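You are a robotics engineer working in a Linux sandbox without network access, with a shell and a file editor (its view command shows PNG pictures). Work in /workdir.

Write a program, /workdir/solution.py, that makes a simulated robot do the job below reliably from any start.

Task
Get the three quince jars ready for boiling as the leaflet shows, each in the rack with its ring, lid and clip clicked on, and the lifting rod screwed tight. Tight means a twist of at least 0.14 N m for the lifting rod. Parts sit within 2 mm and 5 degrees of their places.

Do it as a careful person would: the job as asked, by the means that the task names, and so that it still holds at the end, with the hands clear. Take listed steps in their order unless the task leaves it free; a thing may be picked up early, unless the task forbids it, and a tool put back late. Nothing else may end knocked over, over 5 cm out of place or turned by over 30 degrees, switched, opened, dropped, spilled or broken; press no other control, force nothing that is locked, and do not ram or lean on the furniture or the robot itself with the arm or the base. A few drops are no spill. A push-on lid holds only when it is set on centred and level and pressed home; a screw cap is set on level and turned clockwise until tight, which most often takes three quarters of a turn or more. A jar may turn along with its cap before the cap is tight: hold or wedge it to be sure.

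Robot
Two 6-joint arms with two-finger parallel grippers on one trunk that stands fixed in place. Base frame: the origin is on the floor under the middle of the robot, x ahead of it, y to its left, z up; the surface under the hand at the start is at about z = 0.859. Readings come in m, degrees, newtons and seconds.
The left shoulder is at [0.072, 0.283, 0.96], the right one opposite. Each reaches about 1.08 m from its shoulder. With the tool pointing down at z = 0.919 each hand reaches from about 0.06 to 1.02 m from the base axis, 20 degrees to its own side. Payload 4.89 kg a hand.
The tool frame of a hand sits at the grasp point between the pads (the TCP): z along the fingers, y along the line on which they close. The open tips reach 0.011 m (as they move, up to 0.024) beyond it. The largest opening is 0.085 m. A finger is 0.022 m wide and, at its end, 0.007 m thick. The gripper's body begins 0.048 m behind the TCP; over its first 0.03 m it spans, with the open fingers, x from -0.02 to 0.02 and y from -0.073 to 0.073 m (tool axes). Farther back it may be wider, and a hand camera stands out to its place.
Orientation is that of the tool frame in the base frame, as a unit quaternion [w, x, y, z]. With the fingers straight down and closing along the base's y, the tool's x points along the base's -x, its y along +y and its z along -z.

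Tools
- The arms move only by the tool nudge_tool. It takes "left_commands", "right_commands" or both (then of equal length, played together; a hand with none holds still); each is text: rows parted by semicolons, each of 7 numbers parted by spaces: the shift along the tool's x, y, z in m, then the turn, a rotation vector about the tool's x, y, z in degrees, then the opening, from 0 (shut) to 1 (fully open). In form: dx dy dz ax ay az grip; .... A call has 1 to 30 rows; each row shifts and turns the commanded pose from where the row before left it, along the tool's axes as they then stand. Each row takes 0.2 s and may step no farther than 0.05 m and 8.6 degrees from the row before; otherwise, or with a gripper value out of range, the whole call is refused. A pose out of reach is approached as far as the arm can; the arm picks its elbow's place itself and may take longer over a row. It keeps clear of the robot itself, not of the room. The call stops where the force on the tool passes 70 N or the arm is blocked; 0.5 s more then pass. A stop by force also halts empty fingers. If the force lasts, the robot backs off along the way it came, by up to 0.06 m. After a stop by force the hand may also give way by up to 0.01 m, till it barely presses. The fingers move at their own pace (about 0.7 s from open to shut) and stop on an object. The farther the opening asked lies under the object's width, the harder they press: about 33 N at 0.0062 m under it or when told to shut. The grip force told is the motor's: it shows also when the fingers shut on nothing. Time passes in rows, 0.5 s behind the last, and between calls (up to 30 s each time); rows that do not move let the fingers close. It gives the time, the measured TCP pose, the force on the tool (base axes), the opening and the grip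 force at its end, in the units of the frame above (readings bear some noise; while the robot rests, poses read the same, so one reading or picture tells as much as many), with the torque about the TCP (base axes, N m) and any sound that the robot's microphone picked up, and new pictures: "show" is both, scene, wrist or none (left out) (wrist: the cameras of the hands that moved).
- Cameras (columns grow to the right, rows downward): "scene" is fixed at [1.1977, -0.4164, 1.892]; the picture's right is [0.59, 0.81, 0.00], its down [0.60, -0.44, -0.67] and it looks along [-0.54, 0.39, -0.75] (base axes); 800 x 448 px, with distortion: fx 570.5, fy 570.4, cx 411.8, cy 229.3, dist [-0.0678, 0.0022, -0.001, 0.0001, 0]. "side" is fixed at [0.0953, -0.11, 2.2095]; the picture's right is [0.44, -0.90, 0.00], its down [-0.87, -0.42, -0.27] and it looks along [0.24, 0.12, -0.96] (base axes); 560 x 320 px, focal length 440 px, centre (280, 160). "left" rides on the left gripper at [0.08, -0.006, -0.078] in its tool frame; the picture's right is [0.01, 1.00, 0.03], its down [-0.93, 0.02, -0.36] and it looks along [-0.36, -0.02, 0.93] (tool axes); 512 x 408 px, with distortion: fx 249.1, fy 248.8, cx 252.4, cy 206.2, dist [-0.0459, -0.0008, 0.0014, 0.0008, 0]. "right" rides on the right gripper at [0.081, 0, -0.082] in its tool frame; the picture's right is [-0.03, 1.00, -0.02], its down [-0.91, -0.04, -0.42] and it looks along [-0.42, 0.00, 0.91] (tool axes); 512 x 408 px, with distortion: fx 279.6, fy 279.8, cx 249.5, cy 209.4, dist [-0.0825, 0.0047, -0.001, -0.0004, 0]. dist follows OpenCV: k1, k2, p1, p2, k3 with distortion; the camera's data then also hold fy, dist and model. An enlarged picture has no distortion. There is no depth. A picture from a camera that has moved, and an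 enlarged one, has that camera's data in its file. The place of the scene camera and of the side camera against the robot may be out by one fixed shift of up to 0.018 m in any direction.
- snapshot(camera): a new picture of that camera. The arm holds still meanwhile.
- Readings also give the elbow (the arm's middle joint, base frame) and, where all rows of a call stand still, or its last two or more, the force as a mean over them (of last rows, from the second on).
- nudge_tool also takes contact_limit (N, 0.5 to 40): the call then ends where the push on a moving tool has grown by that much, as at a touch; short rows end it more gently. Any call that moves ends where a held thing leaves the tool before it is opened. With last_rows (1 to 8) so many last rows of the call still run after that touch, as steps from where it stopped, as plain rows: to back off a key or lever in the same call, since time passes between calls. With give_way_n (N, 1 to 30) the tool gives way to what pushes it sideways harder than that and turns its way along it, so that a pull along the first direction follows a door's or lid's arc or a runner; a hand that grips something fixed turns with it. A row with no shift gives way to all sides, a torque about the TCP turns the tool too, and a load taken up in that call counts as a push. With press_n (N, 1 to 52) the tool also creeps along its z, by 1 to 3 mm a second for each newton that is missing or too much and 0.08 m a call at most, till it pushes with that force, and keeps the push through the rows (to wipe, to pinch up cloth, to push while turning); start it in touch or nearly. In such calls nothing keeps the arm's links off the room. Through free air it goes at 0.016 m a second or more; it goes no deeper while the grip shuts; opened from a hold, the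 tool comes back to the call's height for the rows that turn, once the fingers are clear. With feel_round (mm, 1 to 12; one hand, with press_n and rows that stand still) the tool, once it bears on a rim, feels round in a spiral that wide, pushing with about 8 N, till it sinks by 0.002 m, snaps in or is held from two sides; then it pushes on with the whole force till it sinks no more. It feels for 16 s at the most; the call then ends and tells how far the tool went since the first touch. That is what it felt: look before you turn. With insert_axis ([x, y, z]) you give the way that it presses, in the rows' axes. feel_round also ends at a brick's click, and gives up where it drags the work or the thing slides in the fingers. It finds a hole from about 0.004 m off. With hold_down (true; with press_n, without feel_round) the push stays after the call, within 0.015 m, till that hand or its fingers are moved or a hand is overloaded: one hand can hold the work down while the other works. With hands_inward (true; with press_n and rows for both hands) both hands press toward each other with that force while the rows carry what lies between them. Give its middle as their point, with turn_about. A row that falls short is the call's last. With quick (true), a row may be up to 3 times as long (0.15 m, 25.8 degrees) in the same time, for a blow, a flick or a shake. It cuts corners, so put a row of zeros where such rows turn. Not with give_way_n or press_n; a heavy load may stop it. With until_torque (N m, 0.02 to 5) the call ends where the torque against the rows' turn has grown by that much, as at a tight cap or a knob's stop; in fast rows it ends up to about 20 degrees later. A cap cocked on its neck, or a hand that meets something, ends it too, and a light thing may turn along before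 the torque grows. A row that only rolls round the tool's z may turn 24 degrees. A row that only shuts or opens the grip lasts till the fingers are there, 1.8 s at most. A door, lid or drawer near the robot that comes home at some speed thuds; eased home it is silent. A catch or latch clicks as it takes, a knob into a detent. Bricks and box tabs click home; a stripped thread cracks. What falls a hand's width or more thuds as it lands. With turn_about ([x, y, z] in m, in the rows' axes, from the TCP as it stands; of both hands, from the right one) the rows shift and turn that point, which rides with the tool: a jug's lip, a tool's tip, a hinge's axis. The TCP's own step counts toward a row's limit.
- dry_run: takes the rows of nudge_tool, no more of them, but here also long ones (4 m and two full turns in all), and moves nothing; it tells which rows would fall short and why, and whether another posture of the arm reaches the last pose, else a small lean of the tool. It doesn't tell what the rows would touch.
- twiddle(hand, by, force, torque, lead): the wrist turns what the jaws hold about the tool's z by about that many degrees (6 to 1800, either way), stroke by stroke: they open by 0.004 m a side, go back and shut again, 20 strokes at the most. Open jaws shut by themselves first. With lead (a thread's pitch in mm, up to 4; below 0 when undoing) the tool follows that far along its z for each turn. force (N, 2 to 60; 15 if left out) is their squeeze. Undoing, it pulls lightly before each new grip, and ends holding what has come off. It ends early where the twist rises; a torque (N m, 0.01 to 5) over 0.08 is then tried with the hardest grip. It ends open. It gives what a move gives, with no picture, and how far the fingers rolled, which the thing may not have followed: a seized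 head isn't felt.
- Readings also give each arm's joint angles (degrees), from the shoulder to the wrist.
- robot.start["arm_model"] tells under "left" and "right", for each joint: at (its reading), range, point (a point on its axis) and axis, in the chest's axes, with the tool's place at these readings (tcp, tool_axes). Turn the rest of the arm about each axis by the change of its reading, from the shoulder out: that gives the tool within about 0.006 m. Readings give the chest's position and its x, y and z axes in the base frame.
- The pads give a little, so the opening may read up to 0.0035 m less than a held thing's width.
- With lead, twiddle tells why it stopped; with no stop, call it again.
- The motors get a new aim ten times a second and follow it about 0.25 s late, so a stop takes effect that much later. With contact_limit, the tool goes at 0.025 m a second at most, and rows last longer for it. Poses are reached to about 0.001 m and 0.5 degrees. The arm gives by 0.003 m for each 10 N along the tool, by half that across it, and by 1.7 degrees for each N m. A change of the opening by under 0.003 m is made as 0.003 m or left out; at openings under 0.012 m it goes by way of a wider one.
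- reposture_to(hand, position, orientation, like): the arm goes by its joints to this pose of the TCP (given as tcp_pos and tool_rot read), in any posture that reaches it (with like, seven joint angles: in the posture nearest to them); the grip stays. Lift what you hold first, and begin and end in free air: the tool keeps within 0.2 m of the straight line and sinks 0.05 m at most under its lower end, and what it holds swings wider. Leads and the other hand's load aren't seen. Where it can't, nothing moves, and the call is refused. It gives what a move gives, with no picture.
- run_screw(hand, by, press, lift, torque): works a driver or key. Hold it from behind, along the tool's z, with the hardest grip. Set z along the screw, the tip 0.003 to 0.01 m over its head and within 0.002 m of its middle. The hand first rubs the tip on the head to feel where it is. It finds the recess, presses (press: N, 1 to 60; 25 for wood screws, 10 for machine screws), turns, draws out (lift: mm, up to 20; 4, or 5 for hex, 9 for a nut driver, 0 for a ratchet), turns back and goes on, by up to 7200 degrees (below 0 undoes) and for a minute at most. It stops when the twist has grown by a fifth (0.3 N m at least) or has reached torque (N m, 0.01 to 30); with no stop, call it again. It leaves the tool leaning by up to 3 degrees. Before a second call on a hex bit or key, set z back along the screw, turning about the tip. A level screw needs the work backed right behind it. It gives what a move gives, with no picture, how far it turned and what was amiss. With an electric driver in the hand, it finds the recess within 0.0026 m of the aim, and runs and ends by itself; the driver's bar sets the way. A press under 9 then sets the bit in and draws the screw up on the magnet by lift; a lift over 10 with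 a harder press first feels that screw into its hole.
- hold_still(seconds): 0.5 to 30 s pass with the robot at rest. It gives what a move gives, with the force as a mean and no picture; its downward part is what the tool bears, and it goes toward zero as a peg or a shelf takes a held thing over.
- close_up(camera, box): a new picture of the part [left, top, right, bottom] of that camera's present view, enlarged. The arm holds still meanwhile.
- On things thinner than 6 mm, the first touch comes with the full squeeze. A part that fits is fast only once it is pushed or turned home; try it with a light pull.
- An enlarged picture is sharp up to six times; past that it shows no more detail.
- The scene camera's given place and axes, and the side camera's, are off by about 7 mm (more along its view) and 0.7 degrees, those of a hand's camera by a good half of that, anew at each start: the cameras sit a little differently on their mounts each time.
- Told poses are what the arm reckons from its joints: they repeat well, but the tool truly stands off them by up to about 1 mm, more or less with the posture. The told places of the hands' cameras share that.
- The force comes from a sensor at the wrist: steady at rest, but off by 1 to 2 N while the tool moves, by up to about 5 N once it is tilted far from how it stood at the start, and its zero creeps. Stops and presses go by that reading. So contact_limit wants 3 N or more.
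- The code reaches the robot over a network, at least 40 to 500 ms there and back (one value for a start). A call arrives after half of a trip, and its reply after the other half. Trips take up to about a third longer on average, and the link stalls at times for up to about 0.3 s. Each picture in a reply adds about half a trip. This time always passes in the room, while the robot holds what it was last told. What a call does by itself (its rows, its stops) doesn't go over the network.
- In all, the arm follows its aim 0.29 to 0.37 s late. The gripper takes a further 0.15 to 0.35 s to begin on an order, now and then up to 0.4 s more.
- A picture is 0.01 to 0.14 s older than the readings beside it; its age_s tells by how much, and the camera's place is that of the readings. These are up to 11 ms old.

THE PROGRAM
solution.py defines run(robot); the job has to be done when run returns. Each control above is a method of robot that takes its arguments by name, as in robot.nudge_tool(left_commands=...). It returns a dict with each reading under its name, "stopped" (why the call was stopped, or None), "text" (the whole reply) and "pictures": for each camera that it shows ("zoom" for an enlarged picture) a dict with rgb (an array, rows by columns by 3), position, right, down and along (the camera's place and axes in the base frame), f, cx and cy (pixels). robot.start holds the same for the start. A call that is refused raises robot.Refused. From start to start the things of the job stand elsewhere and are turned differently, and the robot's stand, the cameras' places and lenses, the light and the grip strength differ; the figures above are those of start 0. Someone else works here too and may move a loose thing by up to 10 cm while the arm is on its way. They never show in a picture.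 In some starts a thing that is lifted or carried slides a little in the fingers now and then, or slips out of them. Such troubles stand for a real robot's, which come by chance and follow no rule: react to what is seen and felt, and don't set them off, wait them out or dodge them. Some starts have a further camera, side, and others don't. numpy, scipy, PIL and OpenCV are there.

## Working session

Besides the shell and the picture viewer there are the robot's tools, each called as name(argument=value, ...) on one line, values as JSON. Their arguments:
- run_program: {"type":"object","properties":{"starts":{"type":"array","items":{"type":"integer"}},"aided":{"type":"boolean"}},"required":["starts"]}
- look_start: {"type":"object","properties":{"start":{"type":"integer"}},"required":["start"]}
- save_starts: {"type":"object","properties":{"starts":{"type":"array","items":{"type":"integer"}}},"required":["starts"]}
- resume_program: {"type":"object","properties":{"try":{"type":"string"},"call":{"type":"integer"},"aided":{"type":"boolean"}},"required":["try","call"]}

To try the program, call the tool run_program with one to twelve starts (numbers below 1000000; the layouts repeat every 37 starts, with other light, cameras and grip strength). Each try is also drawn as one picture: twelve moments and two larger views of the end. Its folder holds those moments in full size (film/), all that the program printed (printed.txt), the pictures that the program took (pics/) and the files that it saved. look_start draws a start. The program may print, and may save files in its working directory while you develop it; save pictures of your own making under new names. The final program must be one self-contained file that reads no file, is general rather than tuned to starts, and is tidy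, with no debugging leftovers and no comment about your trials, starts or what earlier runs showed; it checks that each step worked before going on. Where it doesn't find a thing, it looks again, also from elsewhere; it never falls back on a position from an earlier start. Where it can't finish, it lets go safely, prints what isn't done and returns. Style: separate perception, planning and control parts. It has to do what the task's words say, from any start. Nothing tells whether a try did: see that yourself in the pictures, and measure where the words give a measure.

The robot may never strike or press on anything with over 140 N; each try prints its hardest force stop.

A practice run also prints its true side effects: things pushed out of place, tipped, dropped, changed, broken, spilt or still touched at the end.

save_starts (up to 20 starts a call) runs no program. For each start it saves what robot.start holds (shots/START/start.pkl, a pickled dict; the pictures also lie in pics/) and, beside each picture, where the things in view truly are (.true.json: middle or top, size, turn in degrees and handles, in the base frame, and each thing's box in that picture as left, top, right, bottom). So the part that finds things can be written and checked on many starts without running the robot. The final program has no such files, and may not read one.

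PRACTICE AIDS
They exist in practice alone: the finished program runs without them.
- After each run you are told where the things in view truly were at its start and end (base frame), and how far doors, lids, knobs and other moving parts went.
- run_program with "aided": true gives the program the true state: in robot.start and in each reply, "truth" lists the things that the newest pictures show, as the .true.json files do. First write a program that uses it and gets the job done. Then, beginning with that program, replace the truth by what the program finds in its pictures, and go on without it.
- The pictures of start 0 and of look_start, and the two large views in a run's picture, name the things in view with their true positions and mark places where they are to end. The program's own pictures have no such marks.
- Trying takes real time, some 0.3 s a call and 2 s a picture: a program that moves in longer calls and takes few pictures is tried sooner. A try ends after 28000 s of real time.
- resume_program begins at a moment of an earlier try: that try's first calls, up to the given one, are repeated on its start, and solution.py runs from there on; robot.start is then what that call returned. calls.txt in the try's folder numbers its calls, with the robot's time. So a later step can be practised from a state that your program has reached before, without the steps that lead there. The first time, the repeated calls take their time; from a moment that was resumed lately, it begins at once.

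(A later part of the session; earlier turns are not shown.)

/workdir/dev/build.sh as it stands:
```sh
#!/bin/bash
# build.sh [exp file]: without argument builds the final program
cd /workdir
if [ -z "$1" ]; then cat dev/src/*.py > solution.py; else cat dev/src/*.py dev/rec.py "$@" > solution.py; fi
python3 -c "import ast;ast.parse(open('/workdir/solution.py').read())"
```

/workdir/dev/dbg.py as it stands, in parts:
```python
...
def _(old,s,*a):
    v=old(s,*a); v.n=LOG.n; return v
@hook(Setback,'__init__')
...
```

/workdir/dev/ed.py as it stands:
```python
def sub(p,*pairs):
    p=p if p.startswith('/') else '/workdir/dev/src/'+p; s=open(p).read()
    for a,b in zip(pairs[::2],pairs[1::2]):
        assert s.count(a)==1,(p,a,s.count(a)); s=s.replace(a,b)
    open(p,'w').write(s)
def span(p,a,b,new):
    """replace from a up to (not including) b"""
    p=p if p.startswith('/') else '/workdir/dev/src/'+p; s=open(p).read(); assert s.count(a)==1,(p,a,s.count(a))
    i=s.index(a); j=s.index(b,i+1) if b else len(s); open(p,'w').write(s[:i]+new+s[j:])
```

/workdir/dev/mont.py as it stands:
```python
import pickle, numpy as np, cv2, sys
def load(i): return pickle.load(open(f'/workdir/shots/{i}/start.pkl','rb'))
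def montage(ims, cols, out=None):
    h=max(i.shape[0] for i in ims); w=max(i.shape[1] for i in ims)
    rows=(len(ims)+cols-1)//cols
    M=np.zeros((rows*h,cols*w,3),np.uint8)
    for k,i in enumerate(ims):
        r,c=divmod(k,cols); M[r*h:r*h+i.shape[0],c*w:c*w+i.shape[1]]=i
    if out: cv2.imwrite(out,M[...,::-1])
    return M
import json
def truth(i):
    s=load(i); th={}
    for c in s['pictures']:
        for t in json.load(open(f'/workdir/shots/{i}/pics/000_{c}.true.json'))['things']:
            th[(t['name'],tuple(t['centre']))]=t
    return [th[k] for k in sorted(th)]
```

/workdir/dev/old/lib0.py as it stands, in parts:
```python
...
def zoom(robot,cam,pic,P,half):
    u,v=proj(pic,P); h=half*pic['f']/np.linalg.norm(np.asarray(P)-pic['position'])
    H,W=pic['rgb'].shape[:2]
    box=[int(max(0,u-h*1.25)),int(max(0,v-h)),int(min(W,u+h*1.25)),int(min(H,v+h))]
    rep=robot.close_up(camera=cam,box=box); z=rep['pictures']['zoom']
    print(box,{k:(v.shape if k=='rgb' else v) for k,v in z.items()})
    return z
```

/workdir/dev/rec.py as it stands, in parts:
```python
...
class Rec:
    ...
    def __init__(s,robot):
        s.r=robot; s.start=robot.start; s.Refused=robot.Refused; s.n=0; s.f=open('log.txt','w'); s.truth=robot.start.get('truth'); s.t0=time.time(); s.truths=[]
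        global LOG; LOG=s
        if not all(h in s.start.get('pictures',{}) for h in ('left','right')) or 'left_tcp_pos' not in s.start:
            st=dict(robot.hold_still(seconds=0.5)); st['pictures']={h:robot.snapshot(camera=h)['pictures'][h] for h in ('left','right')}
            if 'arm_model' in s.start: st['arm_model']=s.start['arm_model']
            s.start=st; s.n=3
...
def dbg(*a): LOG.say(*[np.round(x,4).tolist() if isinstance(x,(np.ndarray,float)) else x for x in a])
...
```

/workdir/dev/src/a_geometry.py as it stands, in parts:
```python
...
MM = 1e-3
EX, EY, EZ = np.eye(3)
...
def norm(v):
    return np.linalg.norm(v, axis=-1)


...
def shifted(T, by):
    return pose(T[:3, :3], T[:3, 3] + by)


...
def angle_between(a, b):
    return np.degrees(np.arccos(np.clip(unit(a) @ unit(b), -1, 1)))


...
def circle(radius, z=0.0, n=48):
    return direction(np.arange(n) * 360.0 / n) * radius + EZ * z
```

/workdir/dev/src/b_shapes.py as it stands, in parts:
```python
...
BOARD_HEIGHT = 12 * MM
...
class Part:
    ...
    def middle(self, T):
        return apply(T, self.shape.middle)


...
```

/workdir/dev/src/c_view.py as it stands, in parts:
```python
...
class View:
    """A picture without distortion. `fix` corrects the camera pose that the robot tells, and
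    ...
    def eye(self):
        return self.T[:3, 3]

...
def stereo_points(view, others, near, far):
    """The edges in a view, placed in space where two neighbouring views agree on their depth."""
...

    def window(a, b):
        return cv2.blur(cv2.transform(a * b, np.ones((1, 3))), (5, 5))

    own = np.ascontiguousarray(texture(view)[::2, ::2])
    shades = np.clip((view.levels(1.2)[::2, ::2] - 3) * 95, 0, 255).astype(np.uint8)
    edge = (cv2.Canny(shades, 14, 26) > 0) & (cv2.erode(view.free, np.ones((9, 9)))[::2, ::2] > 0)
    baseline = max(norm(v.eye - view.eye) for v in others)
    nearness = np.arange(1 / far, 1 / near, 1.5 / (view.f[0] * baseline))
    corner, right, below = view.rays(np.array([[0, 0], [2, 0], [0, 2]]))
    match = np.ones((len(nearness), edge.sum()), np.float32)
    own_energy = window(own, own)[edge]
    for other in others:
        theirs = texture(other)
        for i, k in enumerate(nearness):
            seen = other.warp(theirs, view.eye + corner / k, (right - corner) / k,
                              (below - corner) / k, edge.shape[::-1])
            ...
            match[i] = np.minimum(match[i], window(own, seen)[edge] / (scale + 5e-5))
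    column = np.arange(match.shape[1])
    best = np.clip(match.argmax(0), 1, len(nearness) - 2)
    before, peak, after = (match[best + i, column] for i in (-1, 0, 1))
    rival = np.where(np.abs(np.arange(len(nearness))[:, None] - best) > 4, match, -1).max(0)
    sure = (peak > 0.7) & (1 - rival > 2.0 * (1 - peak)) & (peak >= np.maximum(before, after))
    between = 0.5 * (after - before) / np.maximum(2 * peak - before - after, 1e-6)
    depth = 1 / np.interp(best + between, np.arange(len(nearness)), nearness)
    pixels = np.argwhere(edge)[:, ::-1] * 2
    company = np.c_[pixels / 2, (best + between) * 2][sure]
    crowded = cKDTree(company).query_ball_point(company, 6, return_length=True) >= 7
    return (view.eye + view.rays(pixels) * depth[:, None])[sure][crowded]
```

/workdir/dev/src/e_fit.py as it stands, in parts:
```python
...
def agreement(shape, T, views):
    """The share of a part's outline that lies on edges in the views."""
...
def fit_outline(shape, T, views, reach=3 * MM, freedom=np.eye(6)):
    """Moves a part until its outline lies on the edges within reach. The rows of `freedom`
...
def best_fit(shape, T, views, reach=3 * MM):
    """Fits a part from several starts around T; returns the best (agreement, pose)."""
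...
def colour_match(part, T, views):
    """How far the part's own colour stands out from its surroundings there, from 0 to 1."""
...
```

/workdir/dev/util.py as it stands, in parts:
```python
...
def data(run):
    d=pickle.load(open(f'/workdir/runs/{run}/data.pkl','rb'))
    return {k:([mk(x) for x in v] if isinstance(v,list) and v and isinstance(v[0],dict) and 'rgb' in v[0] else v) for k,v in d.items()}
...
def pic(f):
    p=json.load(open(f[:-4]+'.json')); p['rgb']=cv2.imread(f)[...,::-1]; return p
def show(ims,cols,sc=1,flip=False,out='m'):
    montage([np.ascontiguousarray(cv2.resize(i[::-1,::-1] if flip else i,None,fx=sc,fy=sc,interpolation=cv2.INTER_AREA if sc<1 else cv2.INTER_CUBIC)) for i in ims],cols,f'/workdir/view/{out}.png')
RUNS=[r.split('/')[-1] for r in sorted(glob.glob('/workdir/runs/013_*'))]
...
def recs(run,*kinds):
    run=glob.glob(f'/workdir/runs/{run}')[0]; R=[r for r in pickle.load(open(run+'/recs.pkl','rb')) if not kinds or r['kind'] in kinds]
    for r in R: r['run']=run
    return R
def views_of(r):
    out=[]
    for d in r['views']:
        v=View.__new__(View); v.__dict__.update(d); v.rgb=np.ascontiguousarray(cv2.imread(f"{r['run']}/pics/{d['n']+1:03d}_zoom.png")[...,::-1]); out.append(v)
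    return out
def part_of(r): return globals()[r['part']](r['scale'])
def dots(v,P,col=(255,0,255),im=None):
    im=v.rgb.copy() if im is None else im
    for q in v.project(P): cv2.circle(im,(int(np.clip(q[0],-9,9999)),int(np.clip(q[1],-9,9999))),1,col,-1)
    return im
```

View /workdir/view/m.png

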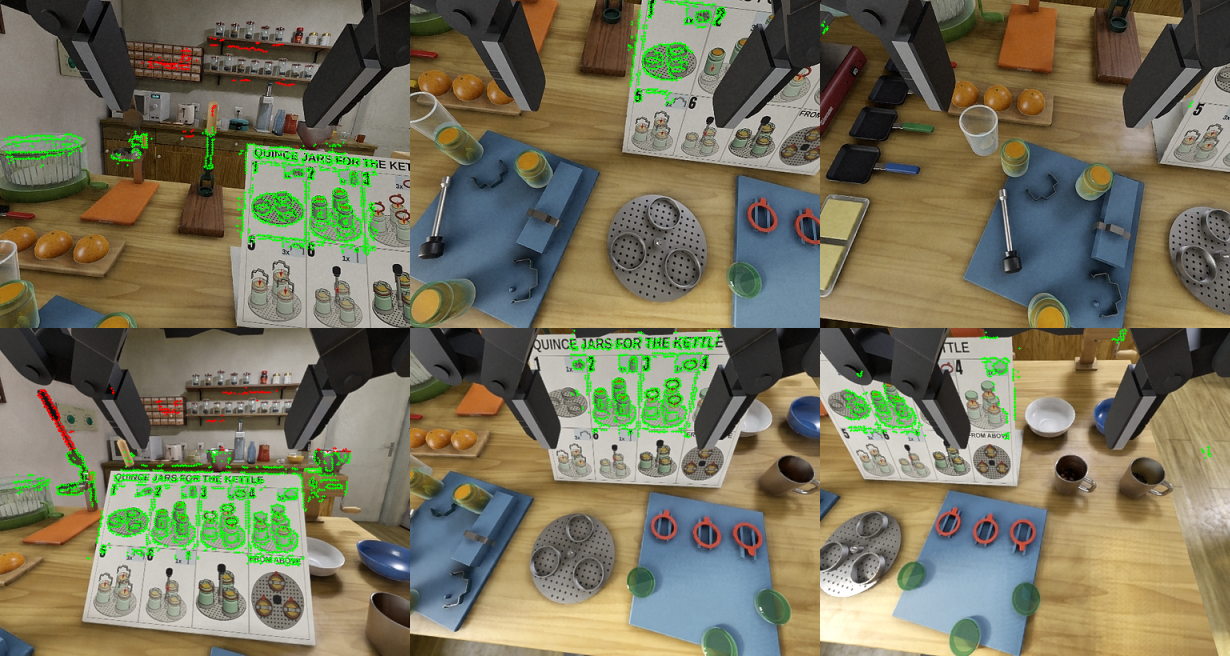

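```bash
cd /workdir && cat > /tmp/a.py <<'E'
import sys; sys.path.insert(0,'/workdir/dev')
from util import *
F=sorted(glob.glob('/workdir/runs/015_start29/pics/*zoom.png'))[:18]; V=[View(pic(f)) for f in F]
sets=[('29',[V[0:3],V[9:12]],np.array([.489,.015,.88]))]
for r in RUNS:
    d=data(r); sets.append((r,[d['aheadleft'],d['aheadright']],d['rackleft'][0][:3,3]))
ims=[]
for n,tr,c in sets:
    im=np.full((240,300,3),255,np.uint8)
    px=lambda p:(int(150-(p[1]-c[1])*200),int(200-(p[0]-c[0])*200))
    for far,col in ((1.0,(255,0,0)),(-20,(0,0,255))):
        for v in tr:
            P=stereo_points(v[1],v[::2],.18,far); P=P[(P[:,2]>.974)&(norm(P-v[1].eye)<1)]
            for p in P: cv2.circle(im,px(p),2 if far==1 else 1,col,-1)
    cv2.circle(im,px(c),18,(0,160,0),1); ims.append(im)
show(ims,5)
E
python3 /tmp/a.py
```

```text
(no output)
```

View /workdir/view/m.png

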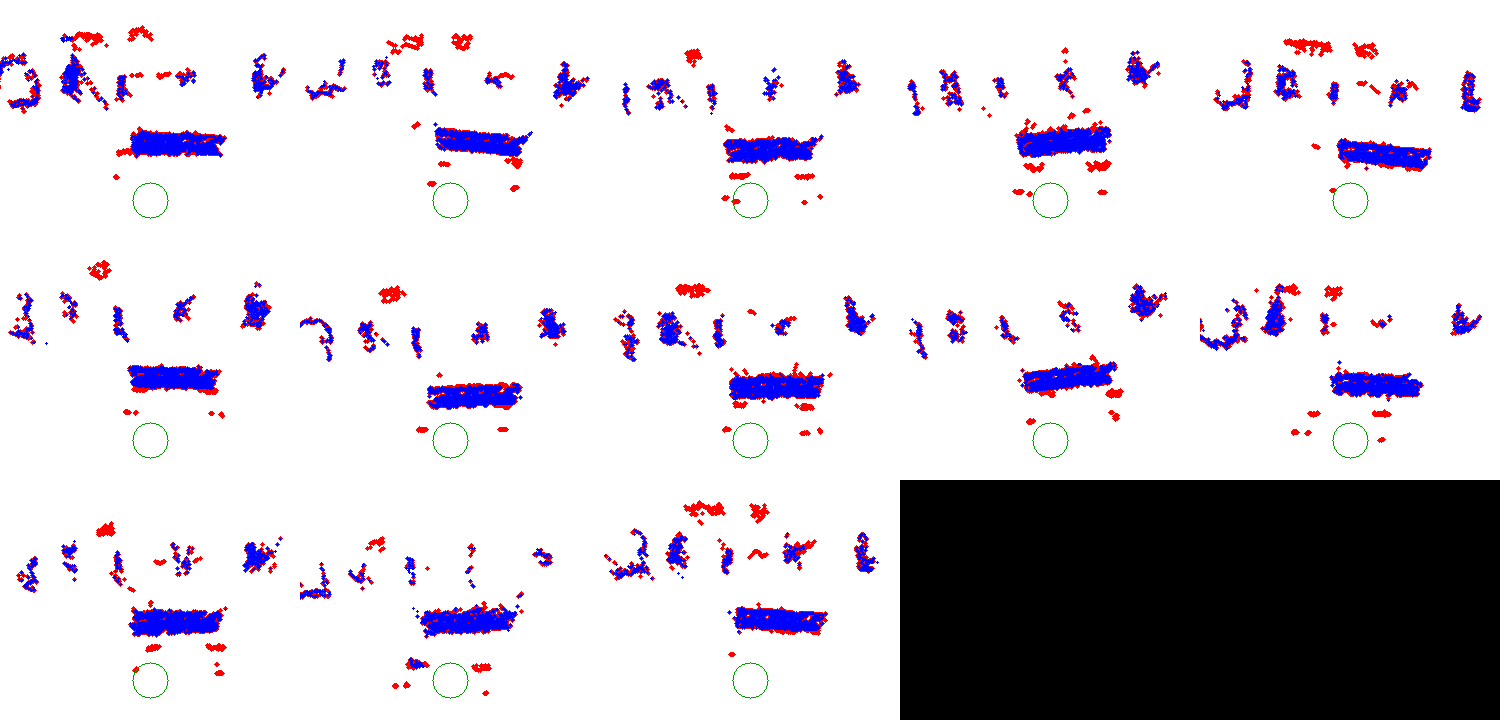

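```bash
cd /workdir && python3 - <<'E'
import sys; sys.path.insert(0,'dev')
from ed import *
sub('c_view.py','nearness = np.arange(1 / far, 1 / near,','nearness = np.arange(-0.05, 1 / near,',
'''    pixels = np.argwhere(edge)''','''    sure &= (depth > 0) & (depth < far)
    pixels = np.argwhere(edge)''')
sub('/workdir/dev/dbg.py','v=old(s,*a); v.n=LOG.n; return v','v=old(s,*a); v.n=LOG.n; v.k=LOG.pics; LOG.pics+=1; return v')
sub('/workdir/dev/rec.py','s.truths=[]\n','s.truths=[]; s.pics=0\n')
sub('/workdir/dev/util.py','''cv2.imread(f"{r['run']}/pics/{d['n']+1:03d}_zoom.png")''','''cv2.imread(zooms(r['run'])[d['k']])''','def views_of(r):','''import functools
@functools.cache
def zooms(run): return sorted(glob.glob(run+'/pics/*zoom.png'),key=lambda f:int(f.split('/')[-1].split('_')[0]))
def views_of(r):''')
E
dev/build.sh dev/dbg.py && python3 -c "import solution"
```

```text
(no output)
```

run_program(starts=[29,0,2], aided=true)

```text
start 29: the program ran to its end; ended at 1301 s after 772 calls; force stops 0; side effects: none; picture: runs/016_start29/film.png
truly, at the start (base frame, m): bottling rack middle [0.489, 0.015, 0.884], turned -102.0 degrees; bottling jar middle [0.382, 0.333, 0.917], turned -135.0 degrees; rubber ring middle [0.556, -0.182, 0.891], turned -15.0 degrees; glass lid middle [0.442, -0.129, 0.888], turned -173.0 degrees; bottling jar middle [0.631, 0.404, 0.917], turned -143.0 degrees; rubber ring middle [0.542, -0.27, 0.891], turned -10.0 degrees; glass lid middle [0.35, -0.257, 0.888], turned 76.0 degrees; bottling jar middle [0.597, 0.253, 0.917], turned 58.0 degrees; rubber ring middle [0.53, -0.35, 0.891], turned -180.0 degrees; glass lid middle [0.413, -0.362, 0.888], turned -69.0 degrees; spring clip middle [0.584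, 0.342, 0.887], turned -46.0 degrees; spring clip middle [0.415, 0.233, 0.887], turned 13.0 degrees; spring clip middle [0.512, 0.221, 0.903], turned 74.0 degrees; lifting rod middle [0.503, 0.405, 0.893], turned 14.0 degrees; bottling rack left board middle [0.518, 0.303, 0.89], turned -106.0 degrees; hazelnut cup middle [0.659, -0.467, 0.907], turned -122.0 degrees
truly, at the end (base frame, m): bottling rack middle [0.489, 0.015, 0.884], turned -102.0 degrees; bottling jar middle [0.472, 0.068, 0.913], turned -180.0 degrees; rubber ring middle [0.451, -0.032, 0.942], turned -103.0 degrees; glass lid middle [0.452, -0.026, 0.95], turned 159.0 degrees; bottling jar middle [0.452, -0.026, 0.913], turned 169.0 degrees; rubber ring middle [0.542, -0.003, 0.942], turned -101.0 degrees; glass lid middle [0.472, 0.067, 0.95], turned 100.0 degrees; bottling jar middle [0.543, 0.003, 0.913], turned 32.0 degrees; rubber ring middle [0.47, 0.062, 0.942], turned -102.0 degrees; glass lid middle [0.544, 0.004, 0.95], turned -1.0 degrees; spring clip middle [0.584, 0.342, 0.887], turned -46.0 degrees; spring clip middle [0.416, 0.233, 0.887], turned 13.0 degrees; spring clip middle [0.511, 0.22, 0.903], turned -102.0 degrees; lifting rod middle [0.503, 0.405, 0.893], turned 14.0 degrees; bottling rack left board middle [0.518, 0.303, 0.89], turned -106.0 degrees; bottling rack right board middle [0.482, -0.256, 0.879], turned -101.0 degrees
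Trying again: the clip does not go down over the lid.
Trying again: the clip does not go down over the lid.
Trying again: the clip does not go down over the lid.
Trying again: the clip does not go down over the lid.
Trying again: the clip does not go down over the lid.
Trying again: the clip does not go down over the lid.
Trying again: the clip does not go down over the lid.
Trying again: the clip does not go down over the lid.
Giving up: too many tries have failed.
Not fitted: clip, clip, clip, rod

start 0: the program ran to its end; ended at 1625 s after 865 calls; force stops 1, the hardest at 70 N; side effects: none; picture: runs/016_start0/film.png
truly, at the start (base frame, m): bottling rack middle [0.544, 0.114, 0.873], turned 170.0 degrees; bottling jar middle [0.539, 0.372, 0.906], turned 119.0 degrees; rubber ring middle [0.608, -0.068, 0.879], turned 179.0 degrees; glass lid middle [0.528, -0.053, 0.877], turned 16.0 degrees; bottling jar middle [0.612, 0.476, 0.906], turned -76.0 degrees; rubber ring middle [0.603, -0.16, 0.879], turned 176.0 degrees; glass lid middle [0.532, -0.145, 0.877], turned 50.0 degrees; bottling jar middle [0.535, 0.295, 0.906], turned -152.0 degrees; rubber ring middle [0.599, -0.252, 0.879], turned -4.0 degrees; glass lid middle [0.419, -0.252, 0.877], turned 151.0 degrees; spring clip middle [0.459, 0.454, 0.876], turned 142.0 degrees; spring clip middle [0.685, 0.492, 0.876], turned 170.0 degrees; spring clip middle [0.524, 0.523, 0.871], turned 177.0 degrees; lifting rod middle [0.46, 0.303, 0.876], turned -115.0 degrees; bottling rack right board middle [0.535, -0.155, 0.868], turned -94.0 degrees; bottling rack left board middle [0.588, 0.383, 0.879], turned -85.0 degrees
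truly, at the end (base frame, m): bottling rack middle [0.544, 0.114, 0.873], turned 170.0 degrees; bottling jar middle [0.595, 0.133, 0.902], turned 149.0 degrees; rubber ring middle [0.563, 0.184, 0.868], turned 58.0 degrees; glass lid middle [0.535, 0.061, 0.938], turned 32.0 degrees; bottling jar middle [0.535, 0.06, 0.902], turned -89.0 degrees; rubber ring middle [0.589, 0.135, 0.93], turned 169.0 degrees; glass lid middle [0.532, -0.145, 0.877], turned 50.0 degrees; bottling jar middle [0.493, 0.155, 0.902], turned 87.0 degrees; rubber ring middle [0.53, 0.061, 0.93], turned 169.0 degrees; glass lid middle [0.594, 0.133, 0.938], turned -175.0 degrees; spring clip middle [0.459, 0.454, 0.876], turned 142.0 degrees; spring clip middle [0.685, 0.492, 0.876], turned 170.0 degrees; spring clip middle [0.524, 0.523, 0.871], turned 177.0 degrees; lifting rod middle [0.461, 0.303, 0.876], turned -44.0 degrees; bottling rack left board middle [0.588, 0.383, 0.879], turned -85.0 degrees; hazelnut cup middle [0.7, -0.379, 0.896], turned -125.0 degrees
Trying again: the lid did not come between the fingers as planned.
Trying again: the lid did not come between the fingers as planned.
Trying again: the lid did not come between the fingers as planned.
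Trying again: the lid slipped out of the fingers.
Trying again: the lid did not come between the fingers as planned.
Trying again: the lid slipped out of the fingers.
Trying again: something is in the way of the lid.
Trying again: something is in the way of the lid.
Giving up: too many tries have failed.
Not fitted: lid, clip, clip, clip, rod

start 2: the program ran to its end; ended at 1342 s after 788 calls; force stops 0; side effects: none; picture: runs/016_start2/film.png
truly, at the start (base frame, m): bottling rack middle [0.617, 0.106, 0.872], turned -73.0 degrees; bottling jar middle [0.452, 0.427, 0.904], turned -7.0 degrees; rubber ring middle [0.655, -0.073, 0.879], turned -4.0 degrees; glass lid middle [0.532, -0.031, 0.876], turned -16.0 degrees; bottling jar middle [0.588, 0.589, 0.883], turned 17.0 degrees; rubber ring middle [0.662, -0.156, 0.879], turned 175.0 degrees; glass lid middle [0.585, -0.16, 0.876], turned 57.0 degrees; bottling jar middle [0.562, 0.443, 0.904], turned 84.0 degrees; rubber ring middle [0.662, -0.238, 0.879], turned 4.0 degrees; glass lid middle [0.539, -0.236, 0.876], turned 85.0 degrees; spring clip middle [0.726, 0.289, 0.864], turned 60.0 degrees; spring clip middle [0.635, 0.482, 0.875], turned -87.0 degrees; spring clip middle [0.535, 0.338, 0.875], turned -22.0 degrees; lifting rod middle [0.603, 0.249, 0.875], turned -80.0 degrees; bottling rack right board middle [0.596, -0.156, 0.868], turned -90.0 degrees; bottling rack left board middle [0.57, 0.378, 0.878], turned -77.0 degrees
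truly, at the end (base frame, m): bottling rack middle [0.617, 0.106, 0.872], turned -73.0 degrees; bottling jar middle [0.606, 0.055, 0.9], turned -5.0 degrees; rubber ring middle [0.58, 0.136, 0.928], turned -72.0 degrees; glass lid middle [0.667, 0.122, 0.936], turned -33.0 degrees; bottling jar middle [0.578, 0.142, 0.9], turned 98.0 degrees; rubber ring middle [0.608, 0.049, 0.928], turned -72.0 degrees; glass lid middle [0.606, 0.055, 0.936], turned 96.0 degrees; bottling jar middle [0.668, 0.122, 0.9], turned 71.0 degrees; rubber ring middle [0.67, 0.117, 0.928], turned -73.0 degrees; glass lid middle [0.578, 0.143, 0.936], turned -154.0 degrees; spring clip middle [0.727, 0.288, 0.864], turned 60.0 degrees; spring clip middle [0.635, 0.482, 0.875], turned -87.0 degrees; spring clip middle [0.535, 0.338, 0.875], turned -22.0 degrees; lifting rod middle [0.602, 0.251, 0.875], turned -71.0 degrees; bottling rack left board middle [0.57, 0.378, 0.878], turned -77.0 degrees
Trying again: the clip did not come between the fingers as planned.
Trying again: the clip could not be reached.
Trying again: the clip did not come between the fingers as planned.
Trying again: the clip did not come between the fingers as planned.
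Trying again: the clip could not be reached.
Trying again: the clip could not be reached.
Trying again: the clip did not come between the fingers as planned.
Trying again: the clip did not come between the fingers as planned.
Giving up: too many tries have failed.
Not fitted: clip, clip, clip, rod
```

```bash
cd /workdir && cat > dev/lg.sh <<'E'
#!/bin/bash
# lg.sh run from_pattern nlines [all]
f=$(ls -d /workdir/runs/$1 | tail -1)/log.txt
if [ -z "$4" ]; then grep -v '^#\|^--' $f; else grep -v 'close_up' $f | sed 's/nudge_tool //;s/_commands//;s/\[[0-9]*s\] //;s/the commanded pose is now the measured one//;s/the force on the tool changed by as much as was asked/touch/' ; fi | sed -n "/$2/,\$p" | head -$3 | sed 's/ at \[[^]]*\]//;s/, /,/g' | cut -c1-${W:-170}
E
chmod +x dev/lg.sh; dev/lg.sh 016_start29 "== ring" 9; dev/lg.sh 016_start29 "== lid" 9;  dev/lg.sh 016_start29 "== clip" 13; echo; dev/lg.sh 016_start2 "== clip" 16; grep -h "seen lid" runs/016*/log.txt | sed 's/ at \[[^]]*\]//;s/, /,/g' | cut -c8-130
```

```text
== ring 0 call 314 cpu 48
== inspect ring [0.5419,-0.2697,0.8922]
== seen ring score 0.80 [0.66,0.73,0.78,0.82,0.69] col 1.00 tilt 2 yaw -10 ERR [-0.2,0.6,0.4] true tilt 0 yaw -10
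== grip cost 0.0 placing True w 11 open 15 lean 0 roll -11 room 2.6
== confirm [-0.4,-0.2,0.0]
== held score 0.80 [0.84,0.67] d [0.2,0.1,0.1] [0.3,-1.5,1.6] tilt 2 yaw -104 ERR [0.4,0.4,-0.1] true tilt 2 yaw -103
== held score 0.77 [0.66,0.8] d [-0.5,-0.8,0.1] [-2.6,1.3,-1.8] tilt 3 yaw -100 ERR [-0.2,-0.2,-0.1] true tilt 3 yaw -101
== lowered,high by 0.7
== SEATED ring free 0.78 [0.4,0.7,0.4] 2deg level 0.70 [0.4,0.7] | place tilt 0 yaw -102 ERR [-0.9,-1.1,-0.7] true tilt 0 yaw -103
== lid 0 call 446 cpu 86
== inspect lid [0.5964,0.252,0.9392]
== nothing there
== inspect lid [0.4128,-0.3625,0.8856]
== seen lid score 0.70 [0.63,0.6,0.71,0.62,0.62] col 1.00 tilt 0 yaw 137 ERR [0.2,-0.7,-0.5] true tilt 0 yaw -69
== grip cost 0.0 placing True w 53 open 69 lean 0 roll -30 room 10.7
== confirm [0.0,0.2,0.0]
== held score 0.72 [0.69,0.61] d [0.5,-0.5,0.2] [-0.1,-0.0,3.5] tilt 0 yaw -155 ERR [-0.2,-0.1,-0.9] true tilt 0 yaw -1
== held score 0.71 [0.7,0.57] d [-0.3,-0.2,-0.2] [0.2,0.0,-4.3] tilt 1 yaw -147 ERR [0.4,0.1,-1.2] true tilt 0 yaw 2
== clip 0 call 597 cpu 122
== inspect clip [0.5117,0.2202,0.9034]
== seen clip score 0.74 [0.73,0.74,0.63,0.62,0.76] col 1.00 tilt 0 yaw 73 ERR [-0.3,-0.8,0.2] true tilt 0 yaw 74
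== grip cost 0.0 placing True w 12 open 26 lean 0 roll 82 room 2.8
== confirm [0.3,-0.0,0.0]
== held score 0.79 [0.64,0.76] d [-0.6,-0.2,-0.2] [-0.5,-0.1,0.3] tilt 1 yaw -102 ERR [-0.3,-0.7,0.7] true tilt 0 yaw -102
== held score 0.75 [0.65,0.71] d [0.1,-0.4,0.0] [-0.1,0.0,-0.0] tilt 0 yaw -102 ERR [-1.1,-0.3,0.9] true tilt 0 yaw -102
== lowered,high by 13.7
!! SETBACK the clip does not go down over the lid
== clip 0 call 634 cpu 136
== held score 0.78 [0.63,0.76] d [-0.3,0.4,-0.1] [-0.0,-0.0,-0.2] tilt 0 yaw -102 ERR [-0.9,-0.8,0.7] true tilt 0 yaw -102
== held score 0.75 [0.63,0.72] d [0.3,-0.1,0.4] [0.1,-0.0,0.0] tilt 0 yaw -102 ERR [-1.0,-0.4,0.7] true tilt 0 yaw -102
== lowered,high by 13.9

== clip 0 call 612 cpu 127
== inspect clip [0.7263,0.2894,0.863]
== seen clip score 0.71 [0.67,0.59,0.59,0.73,0.76] col 1.00 tilt 90 yaw 60 ERR [0.3,0.4,-0.3] true tilt 90 yaw 60
== grip cost 1.0 placing False w 56 open 72 lean 0 roll -30 room 12.2
== confirm [-0.2,-0.0,0.0]
!! SETBACK the clip did not come between the fingers as planned
== clip 0 call 634 cpu 134
== inspect clip [0.7263,0.2894,0.8637]
== seen clip score 0.70 [0.67,0.64,0.58,0.72,0.65] col 1.00 tilt 89 yaw 61 ERR [0.3,0.5,-0.5] true tilt 90 yaw 60
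== grip cost 3.8 placing False w 5 open 17 lean 0 roll -28 room -1.7
== confirm [0.1,-0.2,0.0]
!! SETBACK the clip could not be reached
== clip 0 call 656 cpu 137
== inspect clip [0.7263,0.2895,0.8635]
== seen clip score 0.69 [0.67,0.56,0.53,0.73,0.74] col 1.00 tilt 90 yaw 60 ERR [0.4,0.5,-0.4] true tilt 90 yaw 60
== grip cost 1.6 placing False w 56 open 72 lean 0 roll -30 room 0.3
 lid score 0.65 [0.55,0.57,0.66,0.58,0.6] col 1.00 tilt 0 yaw -88 ERR [0.7,-0.6,-0.4] true tilt 0 yaw 151
 lid score 0.64 [0.58,0.56,0.67,0.52,0.57] col 1.00 tilt 0 yaw 140 ERR [0.0,-1.1,-0.6] true tilt 0 yaw 16
 lid score 0.61 [0.61,0.7,0.57,0.43,0.47] col 1.00 tilt 16 yaw 0 ERR [-34.0,87.0,-6.5] true tilt 0 yaw 32
 lid score 0.61 [0.61,0.69,0.58,0.44,0.46] col 1.00 tilt 16 yaw -45 ERR [-34.2,87.4,-5.7] true tilt 0 yaw 32
 lid score 0.61 [0.62,0.68,0.58,0.47,0.46] col 1.00 tilt 16 yaw -0 ERR [-92.9,15.5,-5.2] true tilt 0 yaw -175
 lid score 0.62 [0.59,0.69,0.6,0.43,0.51] col 1.00 tilt 14 yaw -49 ERR [-92.2,15.3,-6.3] true tilt 0 yaw -175
 lid score 0.62 [0.58,0.74,0.54,0.47,0.52] col 1.00 tilt 13 yaw -48 ERR [-33.6,87.2,-6.9] true tilt 0 yaw 32
 lid score 0.62 [0.63,0.68,0.6,0.47,0.46] col 1.00 tilt 15 yaw 45 ERR [-33.7,86.0,-6.5] true tilt 0 yaw 32
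 lid score 0.56 [0.54,0.67,0.55,0.32,0.49] col 1.00 tilt 1 yaw 0 ERR [-33.0,86.0,-14.8] true tilt 0 yaw 32
 lid score 0.72 [0.59,0.67,0.76,0.66,0.61] col 1.00 tilt 0 yaw 0 ERR [-0.1,0.3,-0.3] true tilt 0 yaw -16
 lid score 0.71 [0.63,0.6,0.74,0.62,0.61] col 1.00 tilt 0 yaw 177 ERR [-0.5,-0.1,-0.4] true tilt 0 yaw 57
 lid score 0.69 [0.63,0.54,0.72,0.62,0.62] col 1.00 tilt 0 yaw -137 ERR [-0.9,0.2,-0.2] true tilt 0 yaw 85
 lid score 0.70 [0.63,0.6,0.71,0.62,0.62] col 1.00 tilt 0 yaw 137 ERR [0.2,-0.7,-0.5] true tilt 0 yaw -69
 lid score 0.69 [0.56,0.71,0.72,0.65,0.54] col 1.00 tilt 0 yaw -91 ERR [0.4,-0.9,-0.3] true tilt 0 yaw 76
 lid score 0.69 [0.6,0.66,0.7,0.62,0.57] col 1.00 tilt 0 yaw -137 ERR [-0.1,-0.0,-0.4] true tilt 0 yaw -173
```

```bash
cd /workdir && W=200 dev/lg.sh 016_start29 "== clip" 60 all | grep -B3 -A4 -m1 lowered; echo; W=200 dev/lg.sh 016_start2 "== clip" 200 all | grep -B4 "SETBACK" | grep -v "^--"| head -16;  echo; grep -E "^[0-9]+ \[" runs/008_start29/log.txt | cut -d' ' -f1,4,7,11 | tr '\n' ' '; grep "70 N\|passed" runs/016_start0/log.txt | cut -c1-300 | head -3
```

```text
== held score 0.75 [0.65,0.71] d [0.1,-0.4,0.0] [-0.1,0.0,-0.0] tilt 0 yaw -102 ERR [-1.1,-0.3,0.9] true tilt 0 yaw -102
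#632 t=1061.3 {'left': 1} p=[0.5427,0.0046,1.018] F=[-0.6,-0.4,1.4] M=[0.04,-0.09,0.02] w=0.0119 ff=32.4
#633 t=1065.5 {'left': 24,'contact_limit': 4} p=[0.5426,0.0043,0.9984] F=[0.6,-0.7,3.2] M=[0.08,-0.01,0.04] w=0.0119 ff=32.6 STOP: stopped in row 17 (left hand): touch; the commanded pose now lies on 
== lowered,high by 13.7
!! SETBACK the clip does not go down over the lid
#634 t=1067.4 {'left': 5} p=[0.5432,0.0048,1.0488] F=[0.1,-0.9,-0.4] M=[0.1,0.02,-0.02] w=0.0119 ff=33.0
== clip 0 call 634 cpu 136
#635 t=1070.5 {'right': 11} p=[0.42,-0.4187,1.2208] F=[0.2,0.3,-0.1] M=[-0.06,0.06,0.02] w=0.0848 ff=0.0

#630 t=1022.0 {'left': 6,'contact_limit': 4} p=[0.7242,0.2905,0.8784] F=[0.2,0.2,0.8] M=[-0.04,0.07,0.03] w=0.0724 ff=0.0
#631 t=1024.3 {'left': 1} p=[0.7242,0.2906,0.8786] F=[0.3,0.2,0.6] M=[-0.03,0.09,0.03] w=0.0592 ff=29.4
#632 t=1025.7 {'left': 1} p=[0.7242,0.2906,0.8786] F=[0.5,0.3,0.7] M=[-0.04,0.11,0.03] w=0.0728 ff=0.1
#633 t=1027.3 {'left': 4} p=[0.7241,0.2906,0.9184] F=[0.5,0.4,0.1] M=[-0.04,0.1,0.02] w=0.0728 ff=0.0
!! SETBACK the clip did not come between the fingers as planned
#652 t=1065.8 {'left': 1} p=[0.7048,0.2703,0.8994] F=[0.6,-0.1,-0.5] M=[0.03,0.12,0.03] w=0.0173 ff=0.1
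#653 t=1066.8 {'left': 1} p=[0.7043,0.2706,0.9001] F=[-0.4,0.6,-0.3] M=[-0.07,-0.03,0.04] w=0.0173 ff=0.1
#654 t=1068.5 {'left': 6,'contact_limit': 4} p=[0.7047,0.2709,0.8936] F=[0.4,-0.1,0.7] M=[0.01,0.12,0.04] w=0.0173 ff=0.0 STOP: stopped in row 6 (left hand): touch; the commanded pose now lies on the 
#655 t=1070.1 {'left': 4} p=[0.7044,0.271,0.9334] F=[0.9,0.1,-1.3] M=[0.0,0.16,0.01] w=0.0173 ff=0.1
!! SETBACK the clip could not be reached
#674 t=1110.0 {'left': 6,'contact_limit': 4} p=[0.7246,0.2903,0.8811] F=[0.9,0.7,0.6] M=[-0.1,0.16,0.02] w=0.0721 ff=0.1
#675 t=1112.0 {'left': 1} p=[0.7246,0.2903,0.8813] F=[0.6,0.4,0.5] M=[-0.05,0.12,0.04] w=0.0592 ff=29.5
#676 t=1113.5 {'left': 1} p=[0.7246,0.2903,0.8813] F=[1.2,0.5,0.0] M=[-0.05,0.19,0.04] w=0.0728 ff=0.0
#677 t=1115.1 {'left': 4} p=[0.7244,0.2903,0.921] F=[0.5,0.5,-0.9] M=[-0.05,0.09,0.0] w=0.0728 ff=0.0
!! SETBACK the clip did not come between the fingers as planned
#698 t=1156.6 {'left': 6,'contact_limit': 4} p=[0.724,0.2903,0.8814] F=[0.6,0.8,0.4] M=[-0.11,0.11,0.03] w=0.0724 ff=0.1

0 32.0242] 0.9] [0.062, 1 30.1242] 0.2] [0.062, 2 28.0242] 1.5] [0.062, 3 26.2242] 1.1] [0.062, 4 24.1242] 1.1] [0.062, 5 21.9242] 1.1] [0.062, 6 19.8242] 1.0] [0.062, 7 18.1242] 0.7] [0.062, 8 15.3242] 0.9] [0.062, 9 13.5242] 0.9] [0.062, 10 11.3242] 1.0] [0.062, 11 9.4242] 0.7] [0.062, 12 7.3242] 0.3] [0.062, 13 5.1242] 0.7] [0.062, 14 3.2242] 0.9] [0.062, 15 3.1242] 4.8] [0.062, 16 3.0242] 9.6] [0.062, 17 3.0242] 13.1] [0.062, 18 2.9242] 17.5] [0.062, 19 2.7242] 21.2] [0.062, 20 1.8242] 22.4] [0.062, 21 1.8242] 26.7] [0.062, 22 1.6242] 33.1] [0.062, 23 1.5242] 34.7] [0.062, #676 [1175s] t=1237.1 nudge_tool {'left_commands': 1} p=[0.5094, 0.1485, 0.9564] F=[-0.1, 1.7, 2.9] M=[0.18, -0.1, -0.03] w=0.0388 ff=26.6 STOP: stopped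 in row 1 (left hand): the force on the tool passed its limit at 70 N (the readings are from after the stop); the commanded pose is now the measured
```

```bash
cd /workdir && cat > /tmp/a.py <<'E'
import sys; sys.path.insert(0,'/workdir/dev')
from util import *
R=[r for r in recs('016_start2','sighting') if r['part']=='clip'][:3]; ims=[]
for r in R:
    v=views_of(r)[1]; o=r['obstacles']; b=np.abs(o[:,2]-r['table']-BOARD_HEIGHT*r['scale'])<1e-6
    ims.append(dots(v,o[~b],(255,0,0),dots(v,o[b],(0,255,255))))
show(ims,3,1,True)
E
python3 /tmp/a.py;  dev/lg.sh 016_start2 "== handover" 6
```

```text
== handover [0.6174,0.3066,1.0464] [0.0,-0.8186,-0.5744] True
== held score 0.76 [0.79,0.74,0.8,0.44] d [1.4,-0.2,-0.2] [0.1,0.1,0.4] tilt 55 yaw -136 ERR [-0.2,0.0,0.0] true tilt 55 yaw -145
== held score 0.80 [0.77,0.71] d [0.1,0.3,-0.2] [-0.2,-0.1,-0.1] tilt 0 yaw 108 ERR [-0.5,-0.5,0.0] true tilt 1 yaw 98
== held score 0.77 [0.77,0.64] d [-0.2,-0.0,-0.0] [0.1,0.0,-0.1] tilt 0 yaw 108 ERR [-0.3,0.1,-0.2] true tilt 1 yaw 98
== lowered,high by 0.2
== SEATED jar free 0.76 [-0.1,0.5,-0.2] 0deg level 0.77 [-0.2,0.4] | place tilt 0 yaw 107 ERR [-0.3,-0.1,0.0] true tilt 0 yaw 98
```

View /workdir/view/m.png

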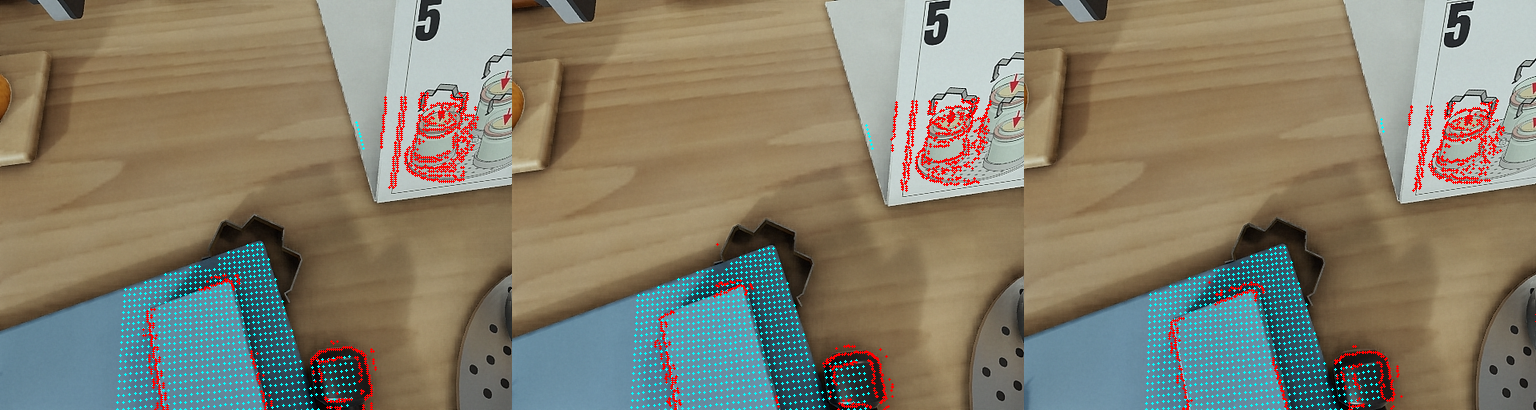

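```bash
cd /workdir && cat > dev/t_seated.py <<'E'
import sys; sys.path.insert(0,'/workdir/dev')
from util import *
NEXT={'jar':('ring','lid'),'ring':('lid',),'lid':('clip',),'clip':(),'rod':()}
for run in sorted(glob.glob('/workdir/runs/'+sys.argv[1])):
  for r in recs(run.split('/')[-1],'seated'):
    V=views_of(r); me=part_of(r); line=run[-7:]
    for name in (r['part'],*NEXT[r['part']]):
        p=globals()[name](r['scale']); P=shifted(r['place'],EZ*(p.seat-me.seat))
        lv=fit_outline(p.shape,P,V,2*MM,np.eye(6)[:2]); sc,T=best_fit(p.shape,P,V)
        line+=f" | {name} lvl {agreement(p.shape,lv,V):.2f} w {agreement(p.shape,lv,V[1:]):.2f} free {sc:.2f} dz {(p.middle(T)-p.middle(P))[2]/MM:.1f} t {angle_between(T[:3,2],EZ):.0f} c {colour_match(p,P,V):.1f}"
    print(line)
E
python3 dev/t_seated.py '016_start[02]' ; grep -n -B12 -A3 "ERR \[-\?[0-9]\{2\}" <(dev/lg.sh 016_start0 "== lid 2" 100) | head -0
```

```text
_start0 | jar lvl 0.73 w 0.63 free 0.73 dz -0.1 t 0 c 0.5 | ring lvl 0.46 w 0.38 free 0.54 dz -2.6 t 4 c 0.0 | lid lvl 0.30 w 0.24 free 0.46 dz -5.4 t 9 c 0.6
_start0 | jar lvl 0.74 w 0.64 free 0.75 dz -0.2 t 0 c 1.0 | ring lvl 0.48 w 0.42 free 0.58 dz -2.0 t 4 c 0.0 | lid lvl 0.34 w 0.24 free 0.47 dz -3.6 t 3 c 0.4
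_start0 | jar lvl 0.71 w 0.61 free 0.71 dz -0.1 t 0 c 0.4 | ring lvl 0.46 w 0.37 free 0.54 dz -2.5 t 4 c 0.0 | lid lvl 0.29 w 0.21 free 0.46 dz -3.5 t 2 c 0.6
_start0 | ring lvl 0.70 w 0.63 free 0.76 dz 0.3 t 1 c 1.0 | lid lvl 0.32 w 0.26 free 0.52 dz -3.7 t 3 c 0.8
_start0 | ring lvl 0.67 w 0.64 free 0.72 dz 0.4 t 1 c 1.0 | lid lvl 0.35 w 0.27 free 0.57 dz -8.5 t 3 c 1.0
_start0 | ring lvl 0.70 w 0.64 free 0.73 dz 0.4 t 1 c 1.0 | lid lvl 0.34 w 0.27 free 0.61 dz -9.9 t 5 c 0.7
_start0 | lid lvl 0.65 w 0.53 free 0.68 dz -0.5 t 1 c 1.0 | clip lvl 0.13 w 0.09 free 0.21 dz -4.0 t 13 c 1.0
_start0 | lid lvl 0.71 w 0.56 free 0.74 dz -0.3 t 1 c 1.0 | clip lvl 0.18 w 0.15 free 0.22 dz 0.6 t 8 c 1.0
_start2 | jar lvl 0.77 w 0.69 free 0.78 dz -0.3 t 0 c 1.0 | ring lvl 0.50 w 0.42 free 0.58 dz -2.2 t 4 c 0.0 | lid lvl 0.35 w 0.27 free 0.47 dz -3.3 t 1 c 1.0
_start2 | jar lvl 0.78 w 0.67 free 0.79 dz -0.3 t 0 c 1.0 | ring lvl 0.48 w 0.39 free 0.57 dz -1.8 t 4 c 0.0 | lid lvl 0.37 w 0.29 free 0.47 dz -3.8 t 2 c 1.0
_start2 | jar lvl 0.77 w 0.62 free 0.76 dz -0.2 t 0 c 1.0 | ring lvl 0.47 w 0.33 free 0.56 dz -1.9 t 4 c 0.0 | lid lvl 0.31 w 0.21 free 0.45 dz -3.3 t 1 c 0.9
_start2 | ring lvl 0.72 w 0.70 free 0.75 dz 0.3 t 1 c 1.0 | lid lvl 0.39 w 0.36 free 0.64 dz -6.5 t 13 c 0.8
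_start2 | ring lvl 0.73 w 0.71 free 0.76 dz 0.2 t 1 c 1.0 | lid lvl 0.34 w 0.31 free 0.61 dz -9.5 t 5 c 1.0
_start2 | ring lvl 0.69 w 0.61 free 0.76 dz 0.3 t 1 c 1.0 | lid lvl 0.33 w 0.26 free 0.58 dz -7.6 t 11 c 1.0
_start2 | lid lvl 0.70 w 0.59 free 0.73 dz -0.4 t 1 c 1.0 | clip lvl 0.14 w 0.16 free 0.24 dz 1.0 t 17 c 1.0
_start2 | lid lvl 0.75 w 0.62 free 0.78 dz -0.3 t 1 c 1.0 | clip lvl 0.13 w 0.12 free 0.25 dz 0.9 t 15 c 1.0
_start2 | lid lvl 0.73 w 0.60 free 0.72 dz -0.2 t 1 c 0.7 | clip lvl 0.16 w 0.11 free 0.25 dz -10.1 t 14 c 1.0
```

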